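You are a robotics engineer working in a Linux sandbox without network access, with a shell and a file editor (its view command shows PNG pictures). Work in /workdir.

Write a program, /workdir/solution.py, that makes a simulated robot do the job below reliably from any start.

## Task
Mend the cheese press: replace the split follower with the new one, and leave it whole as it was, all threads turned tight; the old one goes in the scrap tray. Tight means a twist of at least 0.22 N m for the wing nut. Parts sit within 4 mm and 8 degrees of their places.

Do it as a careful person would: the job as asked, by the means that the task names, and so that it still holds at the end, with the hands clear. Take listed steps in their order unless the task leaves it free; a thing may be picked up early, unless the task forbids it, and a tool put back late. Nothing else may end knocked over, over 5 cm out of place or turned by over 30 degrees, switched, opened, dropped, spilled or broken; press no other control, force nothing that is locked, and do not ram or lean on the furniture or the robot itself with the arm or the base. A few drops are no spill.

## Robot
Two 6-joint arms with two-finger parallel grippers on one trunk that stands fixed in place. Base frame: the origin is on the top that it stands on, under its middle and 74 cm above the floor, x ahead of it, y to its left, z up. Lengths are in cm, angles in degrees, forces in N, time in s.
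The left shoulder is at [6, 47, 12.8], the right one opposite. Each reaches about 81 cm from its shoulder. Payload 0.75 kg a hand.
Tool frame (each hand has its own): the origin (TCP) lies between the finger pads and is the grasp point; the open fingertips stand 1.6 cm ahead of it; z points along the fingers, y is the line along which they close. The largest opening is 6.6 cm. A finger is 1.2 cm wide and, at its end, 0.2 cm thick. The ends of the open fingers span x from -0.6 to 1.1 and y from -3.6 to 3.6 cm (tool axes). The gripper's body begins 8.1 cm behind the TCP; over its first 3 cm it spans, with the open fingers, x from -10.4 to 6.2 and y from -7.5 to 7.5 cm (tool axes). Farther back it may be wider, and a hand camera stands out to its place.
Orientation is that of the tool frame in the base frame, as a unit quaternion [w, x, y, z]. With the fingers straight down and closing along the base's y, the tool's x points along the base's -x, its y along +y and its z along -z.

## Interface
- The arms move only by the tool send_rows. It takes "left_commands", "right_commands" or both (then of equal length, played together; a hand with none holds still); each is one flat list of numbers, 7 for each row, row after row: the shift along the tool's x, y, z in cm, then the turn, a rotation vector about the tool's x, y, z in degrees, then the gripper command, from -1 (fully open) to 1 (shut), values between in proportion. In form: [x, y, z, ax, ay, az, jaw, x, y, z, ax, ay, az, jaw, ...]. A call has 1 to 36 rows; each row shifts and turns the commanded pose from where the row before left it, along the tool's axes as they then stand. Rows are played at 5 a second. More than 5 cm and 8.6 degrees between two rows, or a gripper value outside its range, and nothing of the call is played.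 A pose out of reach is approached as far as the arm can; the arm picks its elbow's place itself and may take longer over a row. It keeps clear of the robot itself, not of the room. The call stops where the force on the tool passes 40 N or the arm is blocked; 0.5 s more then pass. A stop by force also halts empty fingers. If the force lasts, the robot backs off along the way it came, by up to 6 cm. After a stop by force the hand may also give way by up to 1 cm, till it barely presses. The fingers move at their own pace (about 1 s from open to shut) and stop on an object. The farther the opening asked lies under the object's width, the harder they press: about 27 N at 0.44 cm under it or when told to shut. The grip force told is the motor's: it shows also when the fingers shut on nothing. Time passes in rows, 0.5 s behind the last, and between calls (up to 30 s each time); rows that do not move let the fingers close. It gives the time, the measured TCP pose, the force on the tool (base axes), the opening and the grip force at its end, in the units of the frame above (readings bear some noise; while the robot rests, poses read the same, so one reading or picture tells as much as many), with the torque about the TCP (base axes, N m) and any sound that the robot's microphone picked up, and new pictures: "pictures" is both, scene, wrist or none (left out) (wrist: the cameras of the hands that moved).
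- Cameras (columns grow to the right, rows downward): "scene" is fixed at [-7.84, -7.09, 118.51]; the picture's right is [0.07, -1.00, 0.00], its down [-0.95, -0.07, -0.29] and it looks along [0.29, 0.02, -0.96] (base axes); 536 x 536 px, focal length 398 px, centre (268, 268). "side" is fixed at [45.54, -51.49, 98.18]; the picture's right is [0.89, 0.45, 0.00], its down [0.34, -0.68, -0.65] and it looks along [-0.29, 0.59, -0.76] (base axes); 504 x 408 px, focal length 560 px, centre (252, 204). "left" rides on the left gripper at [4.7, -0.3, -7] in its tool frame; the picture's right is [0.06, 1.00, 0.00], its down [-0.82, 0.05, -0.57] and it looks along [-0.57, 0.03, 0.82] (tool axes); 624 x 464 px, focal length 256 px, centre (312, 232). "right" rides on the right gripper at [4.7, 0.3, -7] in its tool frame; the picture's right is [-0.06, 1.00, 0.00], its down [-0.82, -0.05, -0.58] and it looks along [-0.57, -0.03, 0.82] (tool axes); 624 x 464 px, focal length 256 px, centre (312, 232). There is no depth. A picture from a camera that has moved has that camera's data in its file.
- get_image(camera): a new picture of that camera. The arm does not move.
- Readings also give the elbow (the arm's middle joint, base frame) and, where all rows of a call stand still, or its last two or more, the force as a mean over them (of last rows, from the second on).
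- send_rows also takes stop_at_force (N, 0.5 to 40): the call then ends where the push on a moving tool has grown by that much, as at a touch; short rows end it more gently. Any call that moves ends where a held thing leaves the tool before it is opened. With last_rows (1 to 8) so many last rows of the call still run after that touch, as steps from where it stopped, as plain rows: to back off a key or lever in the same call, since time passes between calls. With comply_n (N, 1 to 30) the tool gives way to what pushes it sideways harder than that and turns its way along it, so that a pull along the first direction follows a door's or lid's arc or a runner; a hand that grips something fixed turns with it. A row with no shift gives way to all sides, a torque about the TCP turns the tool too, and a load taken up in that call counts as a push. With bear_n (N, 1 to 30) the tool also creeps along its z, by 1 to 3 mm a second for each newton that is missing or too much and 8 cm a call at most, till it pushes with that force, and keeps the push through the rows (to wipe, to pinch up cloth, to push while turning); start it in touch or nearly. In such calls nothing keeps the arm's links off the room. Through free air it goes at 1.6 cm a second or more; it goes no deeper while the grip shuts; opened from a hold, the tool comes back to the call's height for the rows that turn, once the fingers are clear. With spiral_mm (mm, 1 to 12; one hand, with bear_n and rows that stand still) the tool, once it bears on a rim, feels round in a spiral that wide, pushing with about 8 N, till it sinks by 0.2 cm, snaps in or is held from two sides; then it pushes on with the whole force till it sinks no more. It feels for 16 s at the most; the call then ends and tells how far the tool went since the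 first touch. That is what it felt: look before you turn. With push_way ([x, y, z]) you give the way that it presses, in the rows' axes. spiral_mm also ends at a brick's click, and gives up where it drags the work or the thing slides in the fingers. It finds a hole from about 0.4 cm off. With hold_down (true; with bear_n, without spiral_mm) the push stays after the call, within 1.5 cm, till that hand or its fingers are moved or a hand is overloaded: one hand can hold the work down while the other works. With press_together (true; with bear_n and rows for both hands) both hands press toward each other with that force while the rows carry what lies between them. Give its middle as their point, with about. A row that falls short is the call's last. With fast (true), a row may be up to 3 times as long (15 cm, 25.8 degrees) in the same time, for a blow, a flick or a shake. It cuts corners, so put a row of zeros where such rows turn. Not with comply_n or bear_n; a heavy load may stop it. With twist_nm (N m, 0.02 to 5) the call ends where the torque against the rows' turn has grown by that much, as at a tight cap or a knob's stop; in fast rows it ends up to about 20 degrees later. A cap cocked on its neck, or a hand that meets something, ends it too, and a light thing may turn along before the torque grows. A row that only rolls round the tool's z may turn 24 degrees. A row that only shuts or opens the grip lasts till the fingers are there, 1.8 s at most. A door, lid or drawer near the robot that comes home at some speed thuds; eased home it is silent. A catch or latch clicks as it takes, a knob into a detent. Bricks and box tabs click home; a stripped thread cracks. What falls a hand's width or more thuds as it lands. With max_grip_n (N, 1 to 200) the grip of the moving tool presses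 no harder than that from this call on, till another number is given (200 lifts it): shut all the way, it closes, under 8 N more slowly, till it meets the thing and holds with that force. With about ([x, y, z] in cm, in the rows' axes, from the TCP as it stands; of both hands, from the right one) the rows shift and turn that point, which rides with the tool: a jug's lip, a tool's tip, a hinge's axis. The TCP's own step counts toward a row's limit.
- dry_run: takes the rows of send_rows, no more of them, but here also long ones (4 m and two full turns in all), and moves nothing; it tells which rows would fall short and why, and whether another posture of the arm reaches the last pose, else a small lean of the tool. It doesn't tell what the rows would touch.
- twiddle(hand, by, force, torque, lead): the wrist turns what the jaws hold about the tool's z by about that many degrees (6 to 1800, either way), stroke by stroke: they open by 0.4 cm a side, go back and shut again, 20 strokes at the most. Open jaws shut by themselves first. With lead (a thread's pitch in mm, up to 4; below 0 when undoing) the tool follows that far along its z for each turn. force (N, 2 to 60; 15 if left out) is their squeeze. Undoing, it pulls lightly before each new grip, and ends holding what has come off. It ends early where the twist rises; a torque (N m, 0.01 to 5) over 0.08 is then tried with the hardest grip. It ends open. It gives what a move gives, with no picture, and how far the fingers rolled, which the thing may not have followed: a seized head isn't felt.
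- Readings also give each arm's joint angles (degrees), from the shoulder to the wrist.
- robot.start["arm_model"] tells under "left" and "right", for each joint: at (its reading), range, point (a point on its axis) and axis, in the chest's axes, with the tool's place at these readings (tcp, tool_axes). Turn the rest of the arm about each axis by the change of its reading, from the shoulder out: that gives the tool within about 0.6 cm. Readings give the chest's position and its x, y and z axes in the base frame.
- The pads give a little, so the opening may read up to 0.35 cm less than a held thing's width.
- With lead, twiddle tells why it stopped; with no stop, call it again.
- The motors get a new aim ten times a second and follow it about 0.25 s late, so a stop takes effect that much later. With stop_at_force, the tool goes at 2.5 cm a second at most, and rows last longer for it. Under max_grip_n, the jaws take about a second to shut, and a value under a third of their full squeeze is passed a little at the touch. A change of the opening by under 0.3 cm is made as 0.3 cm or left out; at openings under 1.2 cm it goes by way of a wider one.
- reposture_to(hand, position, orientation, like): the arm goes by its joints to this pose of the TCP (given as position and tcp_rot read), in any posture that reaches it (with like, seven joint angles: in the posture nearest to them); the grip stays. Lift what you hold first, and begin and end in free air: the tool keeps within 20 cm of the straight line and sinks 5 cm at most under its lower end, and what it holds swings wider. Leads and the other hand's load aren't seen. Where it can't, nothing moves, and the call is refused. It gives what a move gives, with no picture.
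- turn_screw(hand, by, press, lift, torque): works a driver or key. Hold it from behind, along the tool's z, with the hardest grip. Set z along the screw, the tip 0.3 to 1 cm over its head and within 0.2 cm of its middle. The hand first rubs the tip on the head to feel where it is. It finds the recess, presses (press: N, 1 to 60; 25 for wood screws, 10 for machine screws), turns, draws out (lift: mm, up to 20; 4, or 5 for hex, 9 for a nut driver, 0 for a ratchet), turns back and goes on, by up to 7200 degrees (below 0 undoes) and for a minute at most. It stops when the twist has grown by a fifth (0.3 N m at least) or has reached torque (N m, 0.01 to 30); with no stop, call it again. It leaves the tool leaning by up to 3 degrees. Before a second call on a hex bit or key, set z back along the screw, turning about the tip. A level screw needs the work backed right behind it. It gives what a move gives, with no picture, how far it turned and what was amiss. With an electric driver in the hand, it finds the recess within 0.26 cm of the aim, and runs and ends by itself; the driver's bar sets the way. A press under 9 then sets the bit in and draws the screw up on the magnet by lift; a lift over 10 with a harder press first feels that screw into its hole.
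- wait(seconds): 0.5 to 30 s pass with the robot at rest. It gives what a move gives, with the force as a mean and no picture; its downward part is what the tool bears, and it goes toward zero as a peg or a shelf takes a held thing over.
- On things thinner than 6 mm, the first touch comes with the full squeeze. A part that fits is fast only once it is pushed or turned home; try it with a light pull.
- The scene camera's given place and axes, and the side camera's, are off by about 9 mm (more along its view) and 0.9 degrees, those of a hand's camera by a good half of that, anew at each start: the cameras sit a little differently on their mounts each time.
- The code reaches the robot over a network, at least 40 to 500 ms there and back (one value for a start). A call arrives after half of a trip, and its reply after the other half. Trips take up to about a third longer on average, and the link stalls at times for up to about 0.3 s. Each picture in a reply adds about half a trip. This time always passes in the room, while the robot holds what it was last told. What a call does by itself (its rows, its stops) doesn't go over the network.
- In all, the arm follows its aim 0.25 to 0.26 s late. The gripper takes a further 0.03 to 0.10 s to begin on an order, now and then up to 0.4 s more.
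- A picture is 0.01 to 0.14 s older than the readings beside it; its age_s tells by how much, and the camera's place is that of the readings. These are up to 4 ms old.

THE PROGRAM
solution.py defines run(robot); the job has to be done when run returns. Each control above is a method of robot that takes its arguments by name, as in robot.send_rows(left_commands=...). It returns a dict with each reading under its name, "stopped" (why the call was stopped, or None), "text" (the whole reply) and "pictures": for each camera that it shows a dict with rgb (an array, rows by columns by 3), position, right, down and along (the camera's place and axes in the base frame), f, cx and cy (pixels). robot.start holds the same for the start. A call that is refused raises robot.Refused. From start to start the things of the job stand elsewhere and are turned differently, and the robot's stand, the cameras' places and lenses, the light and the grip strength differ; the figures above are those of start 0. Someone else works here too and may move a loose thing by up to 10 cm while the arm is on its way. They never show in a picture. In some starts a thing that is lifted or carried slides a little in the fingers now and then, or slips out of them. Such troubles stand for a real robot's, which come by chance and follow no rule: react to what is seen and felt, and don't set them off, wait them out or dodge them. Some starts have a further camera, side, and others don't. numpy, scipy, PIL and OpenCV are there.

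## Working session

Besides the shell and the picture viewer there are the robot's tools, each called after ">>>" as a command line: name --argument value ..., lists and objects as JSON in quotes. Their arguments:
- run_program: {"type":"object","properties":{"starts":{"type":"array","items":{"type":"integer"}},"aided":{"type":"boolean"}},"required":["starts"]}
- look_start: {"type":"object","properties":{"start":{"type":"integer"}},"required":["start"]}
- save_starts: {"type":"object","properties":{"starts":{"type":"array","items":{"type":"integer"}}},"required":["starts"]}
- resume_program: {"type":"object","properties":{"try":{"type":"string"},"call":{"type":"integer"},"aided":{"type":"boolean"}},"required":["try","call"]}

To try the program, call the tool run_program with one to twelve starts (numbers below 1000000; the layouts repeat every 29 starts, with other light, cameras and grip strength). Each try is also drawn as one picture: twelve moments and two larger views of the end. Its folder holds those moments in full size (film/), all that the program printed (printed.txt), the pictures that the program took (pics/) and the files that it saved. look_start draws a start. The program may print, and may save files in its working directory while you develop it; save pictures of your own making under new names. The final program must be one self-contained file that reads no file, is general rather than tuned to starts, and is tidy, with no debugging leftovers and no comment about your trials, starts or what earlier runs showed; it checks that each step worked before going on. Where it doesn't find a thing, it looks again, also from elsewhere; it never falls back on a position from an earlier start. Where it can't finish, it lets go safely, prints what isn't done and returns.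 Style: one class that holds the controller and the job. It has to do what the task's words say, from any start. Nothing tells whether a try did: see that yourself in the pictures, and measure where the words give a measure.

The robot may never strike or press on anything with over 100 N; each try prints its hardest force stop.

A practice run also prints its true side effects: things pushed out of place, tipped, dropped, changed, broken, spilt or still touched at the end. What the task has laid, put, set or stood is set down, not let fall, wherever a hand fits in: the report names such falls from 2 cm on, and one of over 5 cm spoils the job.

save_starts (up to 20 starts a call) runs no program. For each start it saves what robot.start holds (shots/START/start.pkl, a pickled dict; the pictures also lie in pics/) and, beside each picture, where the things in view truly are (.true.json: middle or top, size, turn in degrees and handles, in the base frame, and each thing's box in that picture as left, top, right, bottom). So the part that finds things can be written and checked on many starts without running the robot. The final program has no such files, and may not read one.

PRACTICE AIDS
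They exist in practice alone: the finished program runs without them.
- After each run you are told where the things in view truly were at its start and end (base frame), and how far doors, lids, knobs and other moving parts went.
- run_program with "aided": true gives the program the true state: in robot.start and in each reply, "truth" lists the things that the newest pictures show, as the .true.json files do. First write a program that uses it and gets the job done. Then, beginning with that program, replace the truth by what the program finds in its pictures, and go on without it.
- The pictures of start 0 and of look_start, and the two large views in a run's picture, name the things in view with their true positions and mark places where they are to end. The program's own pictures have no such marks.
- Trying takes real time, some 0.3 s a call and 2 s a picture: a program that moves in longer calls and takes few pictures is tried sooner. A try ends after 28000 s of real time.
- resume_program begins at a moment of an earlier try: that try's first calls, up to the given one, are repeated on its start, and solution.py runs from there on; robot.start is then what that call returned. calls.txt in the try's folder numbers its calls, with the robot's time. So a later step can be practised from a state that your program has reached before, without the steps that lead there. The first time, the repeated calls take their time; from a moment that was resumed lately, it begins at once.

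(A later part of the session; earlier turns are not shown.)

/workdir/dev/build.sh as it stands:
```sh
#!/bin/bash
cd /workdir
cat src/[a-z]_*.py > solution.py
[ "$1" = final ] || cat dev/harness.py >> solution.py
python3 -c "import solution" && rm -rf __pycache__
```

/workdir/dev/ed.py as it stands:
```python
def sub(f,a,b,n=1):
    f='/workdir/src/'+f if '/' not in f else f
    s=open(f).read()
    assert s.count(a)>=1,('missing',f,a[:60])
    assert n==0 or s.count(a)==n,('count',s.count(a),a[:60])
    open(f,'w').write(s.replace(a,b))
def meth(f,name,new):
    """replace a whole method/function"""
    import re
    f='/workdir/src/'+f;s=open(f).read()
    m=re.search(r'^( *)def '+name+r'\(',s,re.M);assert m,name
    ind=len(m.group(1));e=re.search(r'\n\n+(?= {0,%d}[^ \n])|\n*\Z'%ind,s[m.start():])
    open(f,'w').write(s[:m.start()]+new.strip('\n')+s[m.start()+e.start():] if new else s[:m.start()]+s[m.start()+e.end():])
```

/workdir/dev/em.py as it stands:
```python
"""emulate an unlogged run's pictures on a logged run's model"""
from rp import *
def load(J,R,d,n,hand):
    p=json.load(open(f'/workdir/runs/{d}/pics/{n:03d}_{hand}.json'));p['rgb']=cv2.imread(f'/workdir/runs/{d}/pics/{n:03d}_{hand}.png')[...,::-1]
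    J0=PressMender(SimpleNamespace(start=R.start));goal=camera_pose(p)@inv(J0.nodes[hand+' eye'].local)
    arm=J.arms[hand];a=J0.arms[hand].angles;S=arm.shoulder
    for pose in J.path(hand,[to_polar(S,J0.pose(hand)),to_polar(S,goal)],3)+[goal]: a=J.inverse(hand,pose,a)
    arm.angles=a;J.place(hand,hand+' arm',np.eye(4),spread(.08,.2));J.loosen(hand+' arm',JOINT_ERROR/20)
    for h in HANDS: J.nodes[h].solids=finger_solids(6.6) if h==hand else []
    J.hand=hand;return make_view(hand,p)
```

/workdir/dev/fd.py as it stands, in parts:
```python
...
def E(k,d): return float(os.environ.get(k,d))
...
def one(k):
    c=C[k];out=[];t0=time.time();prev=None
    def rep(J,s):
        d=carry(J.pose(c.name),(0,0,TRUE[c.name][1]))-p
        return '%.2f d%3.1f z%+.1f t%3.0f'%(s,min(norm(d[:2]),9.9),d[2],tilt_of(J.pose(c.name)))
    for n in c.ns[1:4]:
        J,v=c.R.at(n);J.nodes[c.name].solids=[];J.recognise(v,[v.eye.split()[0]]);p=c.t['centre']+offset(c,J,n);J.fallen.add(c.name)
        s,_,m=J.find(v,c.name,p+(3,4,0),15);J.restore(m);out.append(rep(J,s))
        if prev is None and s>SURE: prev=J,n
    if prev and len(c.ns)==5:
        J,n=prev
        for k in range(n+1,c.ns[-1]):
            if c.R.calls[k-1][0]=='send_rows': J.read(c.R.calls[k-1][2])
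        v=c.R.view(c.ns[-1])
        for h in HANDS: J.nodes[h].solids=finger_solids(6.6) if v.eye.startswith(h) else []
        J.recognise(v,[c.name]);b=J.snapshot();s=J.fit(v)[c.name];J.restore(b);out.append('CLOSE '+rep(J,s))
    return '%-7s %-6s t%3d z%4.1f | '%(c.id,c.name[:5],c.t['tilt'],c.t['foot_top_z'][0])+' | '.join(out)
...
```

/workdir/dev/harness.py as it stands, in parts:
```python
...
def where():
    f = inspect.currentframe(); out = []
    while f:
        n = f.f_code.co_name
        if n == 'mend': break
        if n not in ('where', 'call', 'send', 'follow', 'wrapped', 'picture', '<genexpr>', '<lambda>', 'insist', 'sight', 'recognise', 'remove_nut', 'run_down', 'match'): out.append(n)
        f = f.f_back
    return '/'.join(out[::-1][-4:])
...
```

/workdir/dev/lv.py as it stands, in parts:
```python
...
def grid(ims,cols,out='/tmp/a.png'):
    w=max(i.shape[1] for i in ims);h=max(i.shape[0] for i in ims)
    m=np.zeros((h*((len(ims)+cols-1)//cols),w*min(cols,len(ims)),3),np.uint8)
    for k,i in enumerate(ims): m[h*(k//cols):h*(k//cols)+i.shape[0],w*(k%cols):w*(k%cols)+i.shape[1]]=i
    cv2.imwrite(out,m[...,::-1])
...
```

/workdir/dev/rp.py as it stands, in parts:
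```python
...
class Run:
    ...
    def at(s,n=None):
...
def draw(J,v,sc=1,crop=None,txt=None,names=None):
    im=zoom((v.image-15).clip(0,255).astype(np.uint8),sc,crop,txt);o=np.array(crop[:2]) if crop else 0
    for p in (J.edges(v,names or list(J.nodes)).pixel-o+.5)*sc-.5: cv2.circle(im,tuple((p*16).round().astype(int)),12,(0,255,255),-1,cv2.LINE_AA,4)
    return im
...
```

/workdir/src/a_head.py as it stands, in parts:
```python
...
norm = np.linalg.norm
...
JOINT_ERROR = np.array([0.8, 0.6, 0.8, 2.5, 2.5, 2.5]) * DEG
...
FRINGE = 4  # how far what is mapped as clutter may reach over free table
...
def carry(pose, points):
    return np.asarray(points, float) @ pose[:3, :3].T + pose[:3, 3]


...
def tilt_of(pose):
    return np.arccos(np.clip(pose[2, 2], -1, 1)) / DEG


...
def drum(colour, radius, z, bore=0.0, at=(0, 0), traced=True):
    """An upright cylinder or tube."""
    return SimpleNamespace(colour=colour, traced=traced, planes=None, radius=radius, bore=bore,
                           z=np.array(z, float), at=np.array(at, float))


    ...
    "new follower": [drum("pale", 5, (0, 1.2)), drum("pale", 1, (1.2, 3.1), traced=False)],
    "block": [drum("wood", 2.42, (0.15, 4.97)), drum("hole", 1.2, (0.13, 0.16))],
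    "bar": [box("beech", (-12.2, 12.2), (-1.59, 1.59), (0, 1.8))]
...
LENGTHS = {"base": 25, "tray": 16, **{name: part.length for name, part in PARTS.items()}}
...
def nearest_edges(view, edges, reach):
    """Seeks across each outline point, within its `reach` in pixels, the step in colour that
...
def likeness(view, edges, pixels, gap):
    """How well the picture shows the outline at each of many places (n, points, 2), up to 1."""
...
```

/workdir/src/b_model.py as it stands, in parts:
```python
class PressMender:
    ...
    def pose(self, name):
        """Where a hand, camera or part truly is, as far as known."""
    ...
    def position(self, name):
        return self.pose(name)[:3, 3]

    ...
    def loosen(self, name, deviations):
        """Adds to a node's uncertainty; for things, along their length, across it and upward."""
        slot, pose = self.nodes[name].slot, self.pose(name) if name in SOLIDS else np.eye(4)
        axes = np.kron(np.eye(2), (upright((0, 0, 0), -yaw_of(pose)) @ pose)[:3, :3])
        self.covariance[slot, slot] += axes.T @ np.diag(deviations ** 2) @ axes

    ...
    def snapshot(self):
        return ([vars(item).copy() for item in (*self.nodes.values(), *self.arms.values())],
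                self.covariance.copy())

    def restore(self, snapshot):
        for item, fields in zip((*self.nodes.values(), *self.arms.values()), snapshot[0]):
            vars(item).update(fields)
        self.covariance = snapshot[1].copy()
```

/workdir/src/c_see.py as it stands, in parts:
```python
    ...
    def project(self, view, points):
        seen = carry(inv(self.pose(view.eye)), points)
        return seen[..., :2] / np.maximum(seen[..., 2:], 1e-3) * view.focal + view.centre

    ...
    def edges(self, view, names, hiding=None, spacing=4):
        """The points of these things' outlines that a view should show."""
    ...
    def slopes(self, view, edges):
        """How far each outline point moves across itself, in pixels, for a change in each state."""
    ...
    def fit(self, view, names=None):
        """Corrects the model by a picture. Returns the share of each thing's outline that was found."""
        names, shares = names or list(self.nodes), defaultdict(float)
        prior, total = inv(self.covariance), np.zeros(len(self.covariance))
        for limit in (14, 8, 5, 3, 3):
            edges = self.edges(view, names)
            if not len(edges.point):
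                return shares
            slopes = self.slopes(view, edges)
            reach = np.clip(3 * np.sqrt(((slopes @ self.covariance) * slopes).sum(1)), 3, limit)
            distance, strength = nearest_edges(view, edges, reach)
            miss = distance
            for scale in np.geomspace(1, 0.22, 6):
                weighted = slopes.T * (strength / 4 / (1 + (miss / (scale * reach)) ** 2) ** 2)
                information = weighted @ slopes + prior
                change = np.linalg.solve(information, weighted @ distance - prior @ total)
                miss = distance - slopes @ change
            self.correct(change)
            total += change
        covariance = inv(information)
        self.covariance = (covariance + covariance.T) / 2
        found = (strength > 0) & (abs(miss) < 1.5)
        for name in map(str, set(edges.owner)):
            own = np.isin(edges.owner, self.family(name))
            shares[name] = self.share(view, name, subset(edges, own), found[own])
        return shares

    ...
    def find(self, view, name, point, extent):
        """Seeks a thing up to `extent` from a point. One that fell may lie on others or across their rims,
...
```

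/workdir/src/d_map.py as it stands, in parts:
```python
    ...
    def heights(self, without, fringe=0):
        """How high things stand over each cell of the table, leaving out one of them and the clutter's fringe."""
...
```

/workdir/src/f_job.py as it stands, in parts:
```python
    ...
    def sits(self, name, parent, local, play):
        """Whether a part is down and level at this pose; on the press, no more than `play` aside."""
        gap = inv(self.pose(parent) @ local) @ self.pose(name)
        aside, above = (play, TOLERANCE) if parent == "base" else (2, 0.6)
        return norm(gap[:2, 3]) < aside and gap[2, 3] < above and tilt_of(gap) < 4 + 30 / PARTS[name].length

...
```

```bash
cd /workdir/dev; export OMP_NUM_THREADS=1; cat > q.py <<'E'
from em import *
R=Run('033_start1001');name='block'
J,_=R.at([s[0] for s in R.snaps if s[0]>358][0]);J.fallen.add(name);S=J.search;ims=[]
def search(view,name,*a):
    o=S(view,name,*a);b=J.snapshot();J.restore(o.model);e=J.edges(view,[name]);lk=2.2*likeness(view,e,e.pixel[None],2.5)[0]
    d,s=nearest_edges(view,e,np.full(len(e.pixel),3.));f=((s>0)&(abs(d)<1.5)).mean()
    print('   %.2f f%.2f lk%.2f'%(o.share,f,lk),carry(J.pose(name),(0,0,2.5))[:2],'%.0f'%tilt_of(J.pose(name)),end=';')
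    x,y=J.project(view,np.array([-10.3,23,3])).astype(int);ims.append(draw(J,view,3,(x-45,y-45,x+45,y+45),'%.2f'%o.share,[name]));J.restore(b);return o
J.search=search
for n in (395,397,400,403,405,408):
    v=load(J,R,'032_start1001',n,'left');print(n,end='');J.loosen('left arm',JOINT_ERROR/8)
    J.find(v,name,np.array([-10,23,0]),6);print()
grid(ims,6)
E
python3 q.py
```

```text
395   0.42 f0.53 lk0.52 [-8.04 24.19] 0;   0.50 f0.68 lk0.51 [-9.47 22.99] 90;   0.62 f0.85 lk0.63 [-10.56  23.2 ] 179;
397   0.41 f0.48 lk0.73 [-10.21  23.94] 0;   0.54 f0.63 lk0.59 [-10.08  23.64] 90;   0.39 f0.48 lk0.81 [-10.22  23.96] 179;
400   0.71 f0.87 lk0.71 [-10.37  23.24] 0;   0.44 f0.49 lk0.45 [-10.2   22.91] 90;   0.88 f0.87 lk1.07 [-10.37  23.27] 180;
403   0.60 f0.56 lk0.69 [-9.84 24.19] 0;   0.54 f0.51 lk0.67 [-5.22 29.13] 90;   0.43 f0.54 lk0.58 [-9.7  24.37] 179;
405   0.63 f0.71 lk0.90 [-10.17  23.93] 0;   0.54 f0.59 lk0.60 [-10.08  23.61] 90;   0.49 f0.62 lk0.94 [-10.18  23.91] 179;
408   0.67 f0.89 lk0.67 [-10.36  23.26] 0;   0.49 f0.49 lk0.50 [-10.26  23.03] 90;   0.91 f0.88 lk1.04 [-10.35  23.29] 180;
```

View /tmp/a.png

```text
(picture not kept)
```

```bash
cd /workdir/dev; export OMP_NUM_THREADS=1; cat > q.py <<'E'
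from em import *
R=Run('033_start1001');name='block'
J,_=R.at([s[0] for s in R.snaps if s[0]>358][0]);J.fallen.add(name);M=J.match
def match(view,name):
    px=lambda:J.project(view,J.position(name)).round(1)
    a=px();e=J.edges(view,[name]);l0=likeness(view,e,e.pixel[None],2.5)[0] if len(e.pixel) else 0;o=M(view,name)
    if tilt_of(J.pose(name))>170 and norm(J.position(name)[:2]-(-10.3,23.2))<2: print('   ',a,'lk %.2f'%l0,'->',px(),'%.2f'%o.share)
    return o
J.match=match
for n in (397,403,405):
    v=load(J,R,'032_start1001',n,'left');print(n);J.loosen('left arm',JOINT_ERROR/8)
    J.find(v,name,np.array([-10,23,0]),6)
    print(ndimage.grey_opening(J.heights(name,FRINGE),3)[40-13:40-7,67+20:67+26].astype(int)) if n==397 else 0
E
python3 q.py
```

```text
397
    [306.  166.6] lk 0.46 -> [303.3 163.6] 0.38
    [318.2 182.5] lk 0.13 -> [317.4 180.6] 0.25
[[0 0 0 0 0 0]
 [0 0 0 0 0 0]
 [0 0 0 0 0 0]
 [0 0 0 0 0 0]
 [0 0 0 0 0 0]
 [0 0 0 0 0 0]]
403
    [306.  209.4] lk 0.34 -> [305.9 205.4] 0.42
    [315.4 202.2] lk 0.18 -> [305.8 204.9] 0.43
    [322.3 221.6] lk 0.14 -> [322.1 220.6] 0.31
405
    [294.2 166.9] lk 0.47 -> [292.4 164.4] 0.48
    [308.1 156.1] lk 0.13 -> [309.8 162.1] 0.23
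    [311.3 177.1] lk 0.12 -> [307.3 179.3] 0.27
```

```bash
cd /workdir/dev; export OMP_NUM_THREADS=1; cat > q2.py <<'E'
from ed import *
sub('c_see.py','''        for limit in (14, 8, 5, 3, 3):
''','''        small = [name for name in self.lost if LENGTHS[name] < 6]  # a search has put these within a few pixels
        for limit in (14, 8, 5, 3, 3):
''')
sub('c_see.py','''            slopes = self.slopes(view, edges)
            reach = np.clip(3 * np.sqrt(((slopes @ self.covariance) * slopes).sum(1)), 3, limit)
''','''            slopes, limits = self.slopes(view, edges), np.where(np.isin(edges.owner, small), min(limit, 4), limit)
            reach = np.clip(3 * np.sqrt(((slopes @ self.covariance) * slopes).sum(1)), 3, limits)
''')
sub('a_head.py','drum("hole", 1.2, (0.13, 0.16))','drum("hole", 1.28, (0.13, 0.16))')
sub('/workdir/dev/fd.py','J.fallen.add(c.name)','J.fallen.add(c.name);J.lost={c.name} if E("L",1) else set()')
sub('/workdir/dev/fd.py','J,n=prev','J,n=prev;J.lost=set()')
E
grep -q "within a few pixels" ../src/c_see.py || python3 q2.py; sed -i 's/J.fallen.add(name);M/J.fallen.add(name);J.lost.add(name);M/' q.py; python3 q.py | grep -v "0 0 0"; timeout 250 python3 fd.py block nut; echo; L=0 timeout 250 python3 fd.py nut
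```

```text
397
    [306.  166.6] lk 0.43 -> [304.2 169.3] 0.68
403
    [306.  209.4] lk 0.33 -> [306.8 214.3] 0.42
    [315.4 202.2] lk 0.18 -> [315.9 204.3] 0.24
    [322.7 217.9] lk 0.15 -> [322.8 216.9] 0.28
405
    [294.2 166.9] lk 0.45 -> [292.1 169.6] 0.70
    [308.3 178.5] lk 0.11 -> [307.6 178.4] 0.26
29:101  first  t  0 z 0.0 | 0.94 d0.2 z+0.0 t  0
29:190  secon  t 90 z-0.6 | 0.56 d0.9 z+0.3 t  0 | 0.57 d0.6 z+0.3 t  0 | 0.45 d0.9 z+0.3 t  0
34:106  first  t  0 z 0.0 | 0.89 d0.3 z+0.0 t  0
34:124  first  t 90 z-0.6 | 0.41 d0.2 z+0.3 t  0 | 0.34 d1.2 z+0.3 t  0 | 0.34 d1.3 z+0.3 t  0
34:215  secon  t119 z-0.6 | 0.56 d0.5 z+0.4 t  0 | 0.40 d1.0 z+0.4 t  0 | 0.42 d2.0 z+0.4 t  0
34:264  block  t180 z 3.0 | 0.69 d0.1 z-0.1 t179 | 0.78 d0.1 z-0.1 t180 | 0.87 d0.2 z-0.1 t179 | CLOSE 0.56 d0.1 z-0.1 t179
35:103  first  t  0 z 0.0 | 0.78 d0.1 z+0.0 t  0
35:120  first  t 90 z-0.6 | 0.47 d0.7 z+0.3 t  0 | 0.59 d0.7 z+0.3 t  0 | 0.39 d0.4 z+0.3 t  0
35:214  secon  t119 z-0.6 | 0.47 d0.5 z+0.4 t  0 | 0.58 d0.6 z+0.4 t  0 | 0.45 d1.1 z+0.4 t  0
35:279  block  t  0 z10.2 | 0.79 d0.0 z+0.0 t  0 | 0.87 d0.0 z+0.0 t  0 | 0.76 d0.0 z+0.0 t  0 | CLOSE 0.75 d0.0 z+0.0 t  0
36:100  first  t  0 z 0.0 | 0.55 d0.6 z+0.0 t  0
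36:189  secon  t  0 z17.7 | 0.58 d0.4 z-0.8 t  0 | 0.55 d9.9 z-17.8 t  0 | 0.53 d0.4 z-0.8 t  0
37:101  first  t  0 z 0.0 | 0.70 d0.2 z+0.0 t  0
37:182  secon  t 90 z-0.6 | 0.59 d1.0 z+0.3 t  0 | 0.52 d0.9 z+0.3 t  0 | 0.36 d1.8 z+0.3 t  0
37:230  block  t180 z 0.0 | 0.90 d0.3 z+0.0 t180 | 0.94 d0.2 z+0.0 t179 | 0.88 d0.2 z+0.0 t180 | CLOSE 0.62 d0.3 z+0.0 t180
43:105  first  t 90 z-0.2 | 0.43 d0.9 z+0.3 t  0 | 0.44 d0.5 z+0.3 t  0 | 0.34 d1.5 z+0.3 t  0
43:201  secon  t 90 z-0.6 | 0.49 d0.6 z+0.3 t  0 | 0.52 d0.7 z+0.3 t  0 | 0.50 d1.4 z+0.3 t  0
43:280  block  t 90 z-0.8 | 0.78 d0.6 z+0.0 t 90 | 0.72 d0.3 z+0.0 t 90 | 0.73 d0.6 z+0.0 t 90
44:108  first  t 90 z-0.6 | 0.46 d1.8 z+0.3 t  0 | 0.49 d0.7 z+0.3 t  0 | 0.65 d1.3 z+0.3 t  0 | CLOSE 0.29 d1.3 z+0.3 t  0
44:201  secon  t  0 z17.7 | 0.55 d0.4 z-0.8 t  0 | 0.51 d0.4 z-0.8 t  0 | 0.57 d9.9 z-17.8 t  0
45:103  first  t119 z-0.6 | 0.54 d0.6 z+0.4 t  0 | 0.52 d1.3 z+0.4 t  0 | 0.44 d0.4 z+0.4 t  0
45:198  secon  t  0 z 3.0 | 0.91 d0.1 z-0.1 t  0 | 0.80 d0.1 z-0.1 t  0 | 0.61 d0.4 z-0.1 t  0
45:269  block  t180 z 0.0 | 0.88 d0.7 z+0.0 t180 | 0.90 d0.6 z+0.0 t180 | 0.88 d0.5 z+0.0 t180 | CLOSE 0.43 d0.5 z+0.0 t180
49:264  block  t  0 z10.2 | 0.66 d0.0 z+0.0 t  0 | 0.75 d0.1 z+0.0 t  0 | 0.57 d0.0 z+0.0 t  0 | CLOSE 0.82 d0.1 z+0.0 t  0
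53:100  first  t  0 z17.7 | 0.44 d6.9 z-13.2 t  0 | 0.58 d0.6 z-0.8 t  0 | 0.80 d0.4 z-0.8 t  0 | CLOSE 0.67 d0.1 z-0.8 t  0
53:195  secon  t  0 z 0.0 | 0.74 d0.1 z+0.0 t  0
57:97   first  t 90 z-0.6 | 0.51 d0.5 z+0.3 t  0 | 0.58 d1.2 z+0.3 t  0 | 0.54 d1.2 z+0.3 t  0
57:188  secon  t119 z-0.6 | 0.57 d0.4 z+0.4 t  0 | 0.56 d1.7 z+0.4 t  0 | 0.54 d1.4 z+0.4 t  0
57:235  block  t 90 z-0.8 | 0.67 d0.1 z+0.0 t 90 | 0.59 d0.6 z+0.0 t 90 | 0.61 d1.1 z+0.1 t  0

29:101  first  t  0 z 0.0 | 0.94 d0.2 z+0.0 t  0
29:190  secon  t 90 z-0.6 | 0.54 d1.0 z+0.3 t  0 | 0.59 d0.6 z+0.3 t  0 | 0.38 d0.6 z+0.3 t  0
34:106  first  t  0 z 0.0 | 0.89 d0.3 z+0.0 t  0
34:124  first  t 90 z-0.6 | 0.38 d1.3 z+3.2 t  0 | 0.34 d1.1 z+0.3 t  0 | 0.47 d0.9 z+0.3 t  0
34:215  secon  t119 z-0.6 | 0.56 d0.5 z+0.4 t  0 | 0.50 d0.8 z+0.4 t  0 | 0.47 d0.6 z+0.4 t  0
35:103  first  t  0 z 0.0 | 0.86 d0.1 z+0.0 t  0
35:120  first  t 90 z-0.6 | 0.45 d0.7 z+0.3 t  0 | 0.59 d0.7 z+0.3 t  0 | 0.51 d1.1 z+3.2 t  0
35:214  secon  t119 z-0.6 | 0.47 d0.5 z+0.4 t  0 | 0.54 d0.7 z+0.4 t  0 | 0.51 d1.4 z+0.4 t  0
36:100  first  t  0 z 0.0 | 0.44 d0.7 z+0.0 t  0
36:189  secon  t  0 z17.7 | 0.53 d0.4 z-0.8 t  0 | 0.55 d9.9 z-17.8 t  0 | 0.53 d8.8 z-14.9 t  0
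37:101  first  t  0 z 0.0 | 0.70 d0.2 z+0.0 t  0
37:182  secon  t 90 z-0.6 | 0.59 d1.0 z+0.3 t  0 | 0.47 d0.3 z+0.3 t  0 | 0.37 d0.6 z+0.3 t  0
43:105  first  t 90 z-0.2 | 0.54 d1.9 z+0.3 t  0 | 0.47 d0.5 z+0.3 t  0 | 0.34 d1.5 z+0.3 t  0
43:201  secon  t 90 z-0.6 | 0.50 d0.7 z+0.3 t  0 | 0.50 d0.8 z+0.3 t  0 | 0.55 d1.4 z+0.3 t  0
44:108  first  t 90 z-0.6 | 0.52 d0.9 z+0.3 t  0 | 0.53 d1.1 z+0.3 t  0 | 0.59 d0.9 z+0.3 t  0
44:201  secon  t  0 z17.7 | 0.58 d9.9 z-17.8 t  0 | 0.51 d0.4 z-0.8 t  0 | 0.51 d0.4 z-0.8 t  0
45:103  first  t119 z-0.6 | 0.54 d0.6 z+0.4 t  0 | 0.53 d1.3 z+0.4 t  0 | 0.48 d1.7 z+0.4 t  0
45:198  secon  t  0 z 3.0 | 0.91 d0.1 z-0.1 t  0 | 0.80 d0.1 z-0.1 t  0 | 0.47 d0.2 z-0.1 t  0
53:100  first  t  0 z17.7 | 0.43 d6.9 z-13.2 t  0 | 0.58 d0.6 z-0.8 t  0 | 0.78 d0.4 z-0.8 t  0 | CLOSE 0.66 d0.1 z-0.8 t  0
53:195  secon  t  0 z 0.0 | 0.76 d0.1 z+0.0 t  0
57:97   first  t 90 z-0.6 | 0.47 d0.6 z+0.3 t  0 | 0.65 d1.2 z+0.3 t  0 | 0.53 d1.2 z+0.3 t  0 | CLOSE 0.29 d1.2 z+0.3 t  0
57:188  secon  t119 z-0.6 | 0.69 d0.3 z+0.4 t  0 | 0.57 d0.1 z+0.4 t  0 | 0.56 d0.3 z+0.4 t  0 | CLOSE 0.44 d0.1 z+0.4 t  0
```

```bash
cd /workdir/dev; sed -i 's/drum("hole", 1.28, /drum("hole", 1.2, /' ../src/a_head.py; cd ../runs; grep -H -o -E "(Setback:|Setback [0-9]+) the [a-z ]+ slipped" */printed.txt | sed 's/.printed.txt:Setback[: 0-9]*the//' | sort -u | awk '{printf "%s; ", $0}'; echo; cat 032_start1008/printed.txt | cut -c1-300; ls 032_start1008/pics | grep png | tr '\n' ' '
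```

```text
012_start38 block slipped; 013_start32 bar slipped; 013_start38 split follower slipped; 016_start42 split follower slipped; 016_start54 new follower slipped; 017_start29 bar slipped; 017_start29 first nut slipped; 017_start29 new follower slipped; 017_start29 second nut slipped; 017_start34 bar slipped; 017_start34 block slipped; 017_start34 first nut slipped; 017_start34 second nut slipped; 017_start34 split follower slipped; 017_start35 bar slipped; 017_start35 block slipped; 017_start35 first nut slipped; 017_start35 new follower slipped; 017_start35 second nut slipped; 017_start36 bar slipped; 017_start36 first nut slipped; 017_start36 new follower slipped; 017_start36 second nut slipped; 017_start37 bar slipped; 017_start37 block slipped; 017_start37 first nut slipped; 017_start37 new follower slipped; 017_start37 second nut slipped; 017_start37 split follower slipped; 017_start40 bar slipped; 017_start40 first nut slipped; 017_start40 new follower slipped; 017_start40 second nut slipped; 017_start43 bar slipped; 017_start43 block slipped; 017_start43 first nut slipped; 017_start43 new follower slipped; 017_start43 second nut slipped; 017_start43 split follower slipped; 017_start44 bar slipped; 017_start44 first nut slipped; 017_start44 new follower slipped; 017_start44 second nut slipped; 017_start45 bar slipped; 017_start45 block slipped; 017_start45 first nut slipped; 017_start45 new follower slipped; 017_start45 second nut slipped; 017_start45 split follower slipped; 017_start49 bar slipped; 017_start49 block slipped; 017_start49 first nut slipped; 017_start49 new follower slipped; 017_start49 second nut slipped; 017_start53 first nut slipped; 017_start53 new follower slipped; 017_start53 second nut slipped; 017_start57 bar slipped; 017_start57 block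 slipped; 017_start57 first nut slipped; 017_start57 new follower slipped; 017_start57 second nut slipped; 017_start57 split follower slipped; 018_start29 block slipped; 018_start29 first nut slipped; 018_start29 second nut slipped; 018_start31 block slipped; 018_start31 first nut slipped; 018_start31 second nut slipped; 018_start33 block slipped; 018_start33 first nut slipped; 018_start33 second nut slipped; 018_start35 first nut slipped; 018_start35 second nut slipped; 018_start38 first nut slipped; 018_start40 first nut slipped; 018_start40 second nut slipped; 018_start43 first nut slipped; 018_start45 first nut slipped; 018_start47 first nut slipped; 018_start51 first nut slipped; 018_start53 block slipped; 018_start53 first nut slipped; 018_start53 second nut slipped; 018_start59 first nut slipped; 018_start59 second nut slipped; 019_start29 bar slipped; 019_start29 block slipped; 019_start30 bar slipped; 019_start30 block slipped; 019_start30 new follower slipped; 019_start30 split follower slipped; 019_start31 bar slipped; 019_start33 bar slipped; 019_start33 block slipped; 019_start35 bar slipped; 019_start38 bar slipped; 019_start38 block slipped; 019_start38 split follower slipped; 019_start40 bar slipped; 019_start40 block slipped; 019_start41 bar slipped; 019_start41 block slipped; 019_start41 new follower slipped; 019_start41 split follower slipped; 019_start43 bar slipped; 019_start45 bar slipped; 019_start47 bar slipped; 019_start47 block slipped; 019_start47 split follower slipped; 019_start55 bar slipped; 019_start55 block slipped; 019_start55 new follower slipped; 019_start55 split follower slipped; 020_start32 block slipped; 020_start54 new follower slipped; 021_start104 block slipped; 029_start114 bar slipped; 029_start114 split follower slipped; 031_start184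 bar slipped; 032_start1001 block slipped; 033_start1001 new follower slipped; 033_start1013 split follower slipped; 
Setback: the bar doesn't go down into its place.
Setback: the bar doesn't go down into its place.
The press is mended.
000_left.png 000_right.png 000_scene.png 000_side.png 003_left.png 006_right.png 007_scene.png 010_left.png 012_left.png 017_right.png 019_right.png 022_scene.png 023_left.png 024_right.png 027_left.png 029_left.png 031_left.png 104_left.png 108_left.png 110_left.png 116_left.png 118_left.png 120_left.png 126_left.png 129_left.png 133_left.png 135_left.png 137_left.png 202_left.png 206_left.png 208_left.png 212_left.png 214_left.png 217_left.png 222_left.png 225_left.png 229_left.png 231_left.png 238_left.png 240_left.png 244_left.png 249_left.png 252_left.png 257_left.png 259_left.png 262_left.png 264_left.png 266_left.png 272_left.png 275_left.png 278_left.png 280_left.png 284_left.png 287_left.png 289_left.png 293_left.png 296_left.png 301_right.png 303_right.png 310_right.png 313_right.png 319_right.png 322_right.png 325_left.png 327_left.png 335_left.png 338_left.png 341_left.png 346_left.png 351_left.png 354_left.png 357_left.png 359_left.png 362_left.png 365_left.png 367_left.png 372_left.png 375_left.png 378_left.png 382_left.png 384_left.png 389_left.png 393_left.png 396_left.png 401_left.png 411_left.png 419_left.png 422_left.png 433_left.png 437_left.png 439_left.png 441_left.png 444_left.png 447_left.png 453_left.png 457_left.png 459_left.png 461_left.png 465_left.png 471_left.png 474_left.png 476_left.png 478_left.png 481_left.png 485_left.png 488_left.png 491_left.png 499_left.png 503_left.png 506_left.png 509_left.png 511_left.png 520_left.png 524_left.png 527_left.png 531_left.png 533_left.png 536_left.png 539_left.png 541_left.png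 543_left.png 602_left.png 605_left.png 607_left.png 611_left.png 615_left.png 618_left.png 624_left.png 626_left.png 629_left.png 632_left.png 634_left.png 636_left.png 700_left.png 702_left.png 704_left.png 706_left.png 714_left.png 717_left.png 719_left.png 721_left.png 730_left.png 732_left.png 
```

```bash
cd /workdir/dev; cat > lq.py <<'E'
"""lq.py cols run:call,call -> grid of the program's pictures by call number"""
import sys,glob,cv2,numpy as np
ims=[]
for a in sys.argv[2:]:
    r,ks=a.split(':')
    for k in ks.split(','):
        f=glob.glob('/workdir/runs/%s/pics/%03d_*.png'%(r,int(k)))[0]
        im=cv2.resize(cv2.imread(f),(468,348));cv2.putText(im,f.split('/')[-1],(5,18),0,.55,(0,255,255),1);ims.append(im)
c=int(sys.argv[1]);ims+=[ims[0]*0]*(-len(ims)%c)
cv2.imwrite('/tmp/a.png',np.vstack([np.hstack(ims[i:i+c]) for i in range(0,len(ims),c)]))
E
python3 lq.py 3 032_start1008:378,384,393,401,411,419,433,437,439; sed -n '376,441p' ../runs/032_start1008/calls.txt | awk '{printf "%s:%s:%s ", $1,$2,substr($4,1,1)}'
```

```text
376:725.4:s 377:726.7:s 378:728.0:s 379:729.2:s 380:730.5:s 381:731.7:s 382:733.0:s 383:734.2:s 384:735.9:s 385:736.0:g 386:740.7:s 387:742.3:s 388:744.0:s 389:744.1:g 390:748.5:s 391:748.6:g 392:752.7:s 393:752.8:g 394:757.9:s 395:760.7:s 396:760.8:g 397:765.1:s 398:766.4:s 399:766.5:g 400:770.4:s 401:771.7:s 402:772.9:s 403:774.6:s 404:774.7:g 405:779.4:s 406:781.1:s 407:782.7:s 408:782.9:g 409:786.8:s 410:786.9:g 411:791.0:s 412:791.2:g 413:795.9:s 414:804.1:s 415:806.8:s 416:806.9:g 417:808.8:s 418:810.5:s 419:812.1:s 420:813.8:s 421:813.9:g 422:815.6:s 423:817.5:s 424:817.6:g 425:824.7:s 426:824.8:g 427:826.5:s 428:826.6:g 429:828.4:s 430:829.8:s 431:830.0:g 432:832.3:s 433:840.9:s 434:843.8:s 435:843.9:g 436:848.0:s 437:849.2:s 438:849.4:g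 439:851.1:s 440:852.8:s 441:853.0:g 
```

View /tmp/a.png

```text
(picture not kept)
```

```bash
cd /workdir/dev; python3 lq.py 3 032_start1008:441,444,453,457,461,465,488,511,533
```

```text
(no output)
```

View /tmp/a.png

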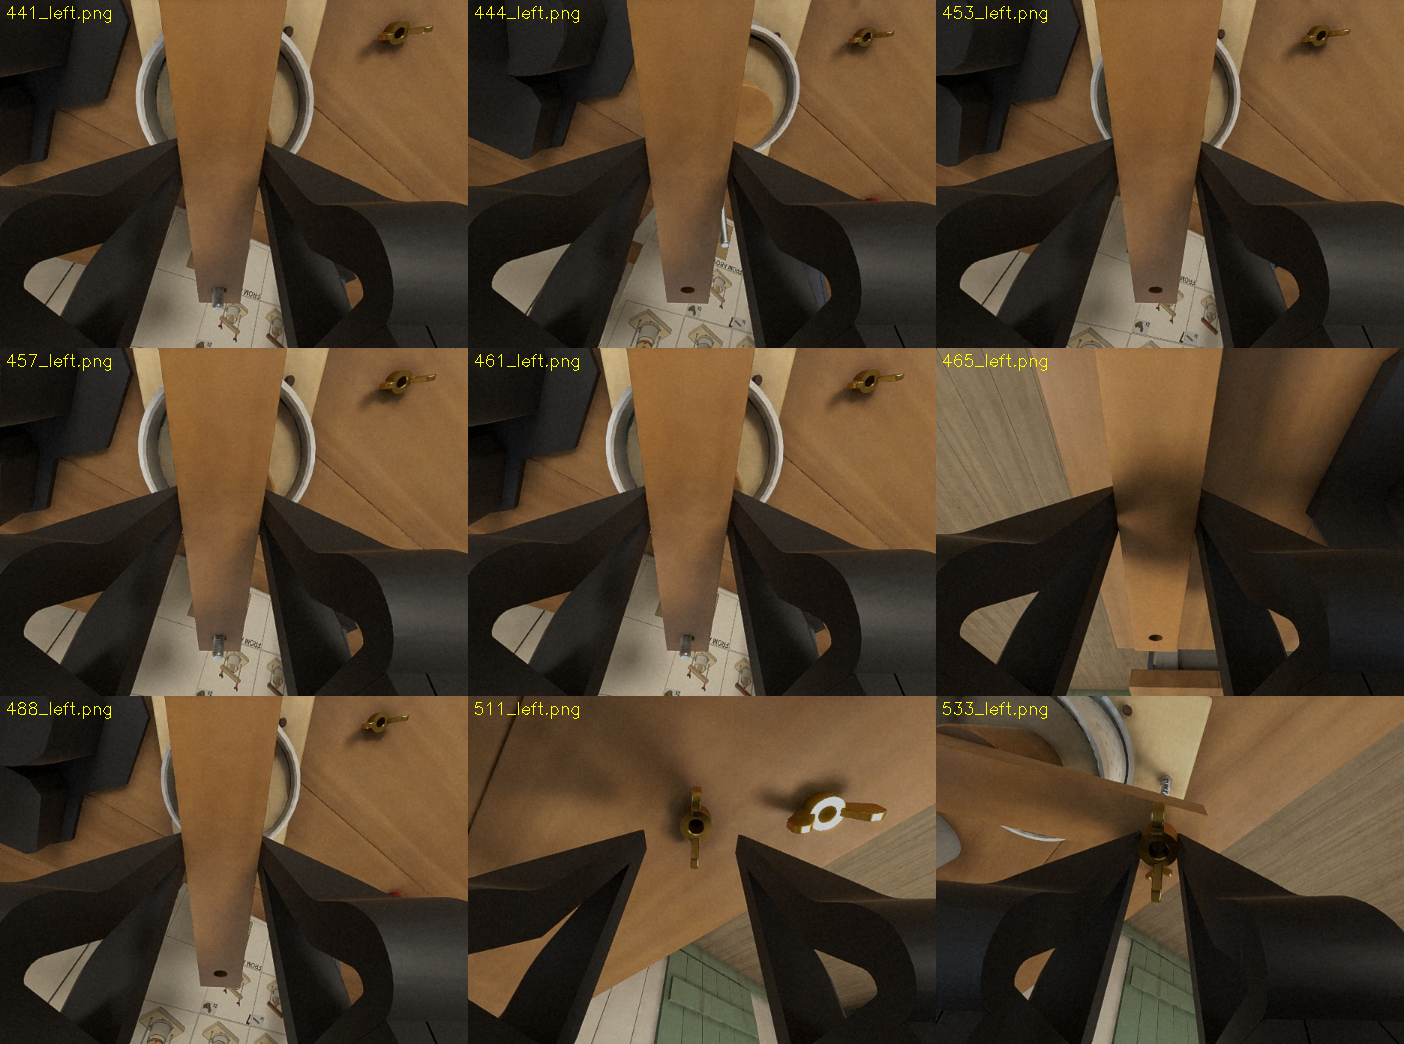

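```bash
cd /workdir/dev; sed -i 's|tilt_of(gap) < 4 + 30 / PARTS\[name\].length|tilt_of(gap) < 10|' ../src/f_job.py; grep -n "tilt_of(gap)" ../src/f_job.py; ./build.sh; awk 'length>120{print FILENAME": "FNR}' ../src/*.py; rm -rf ../src_bak_034; cp -r ../src ../src_bak_034
```

```text
280:        return norm(gap[:2, 3]) < aside and gap[2, 3] < above and tilt_of(gap) < 10
```

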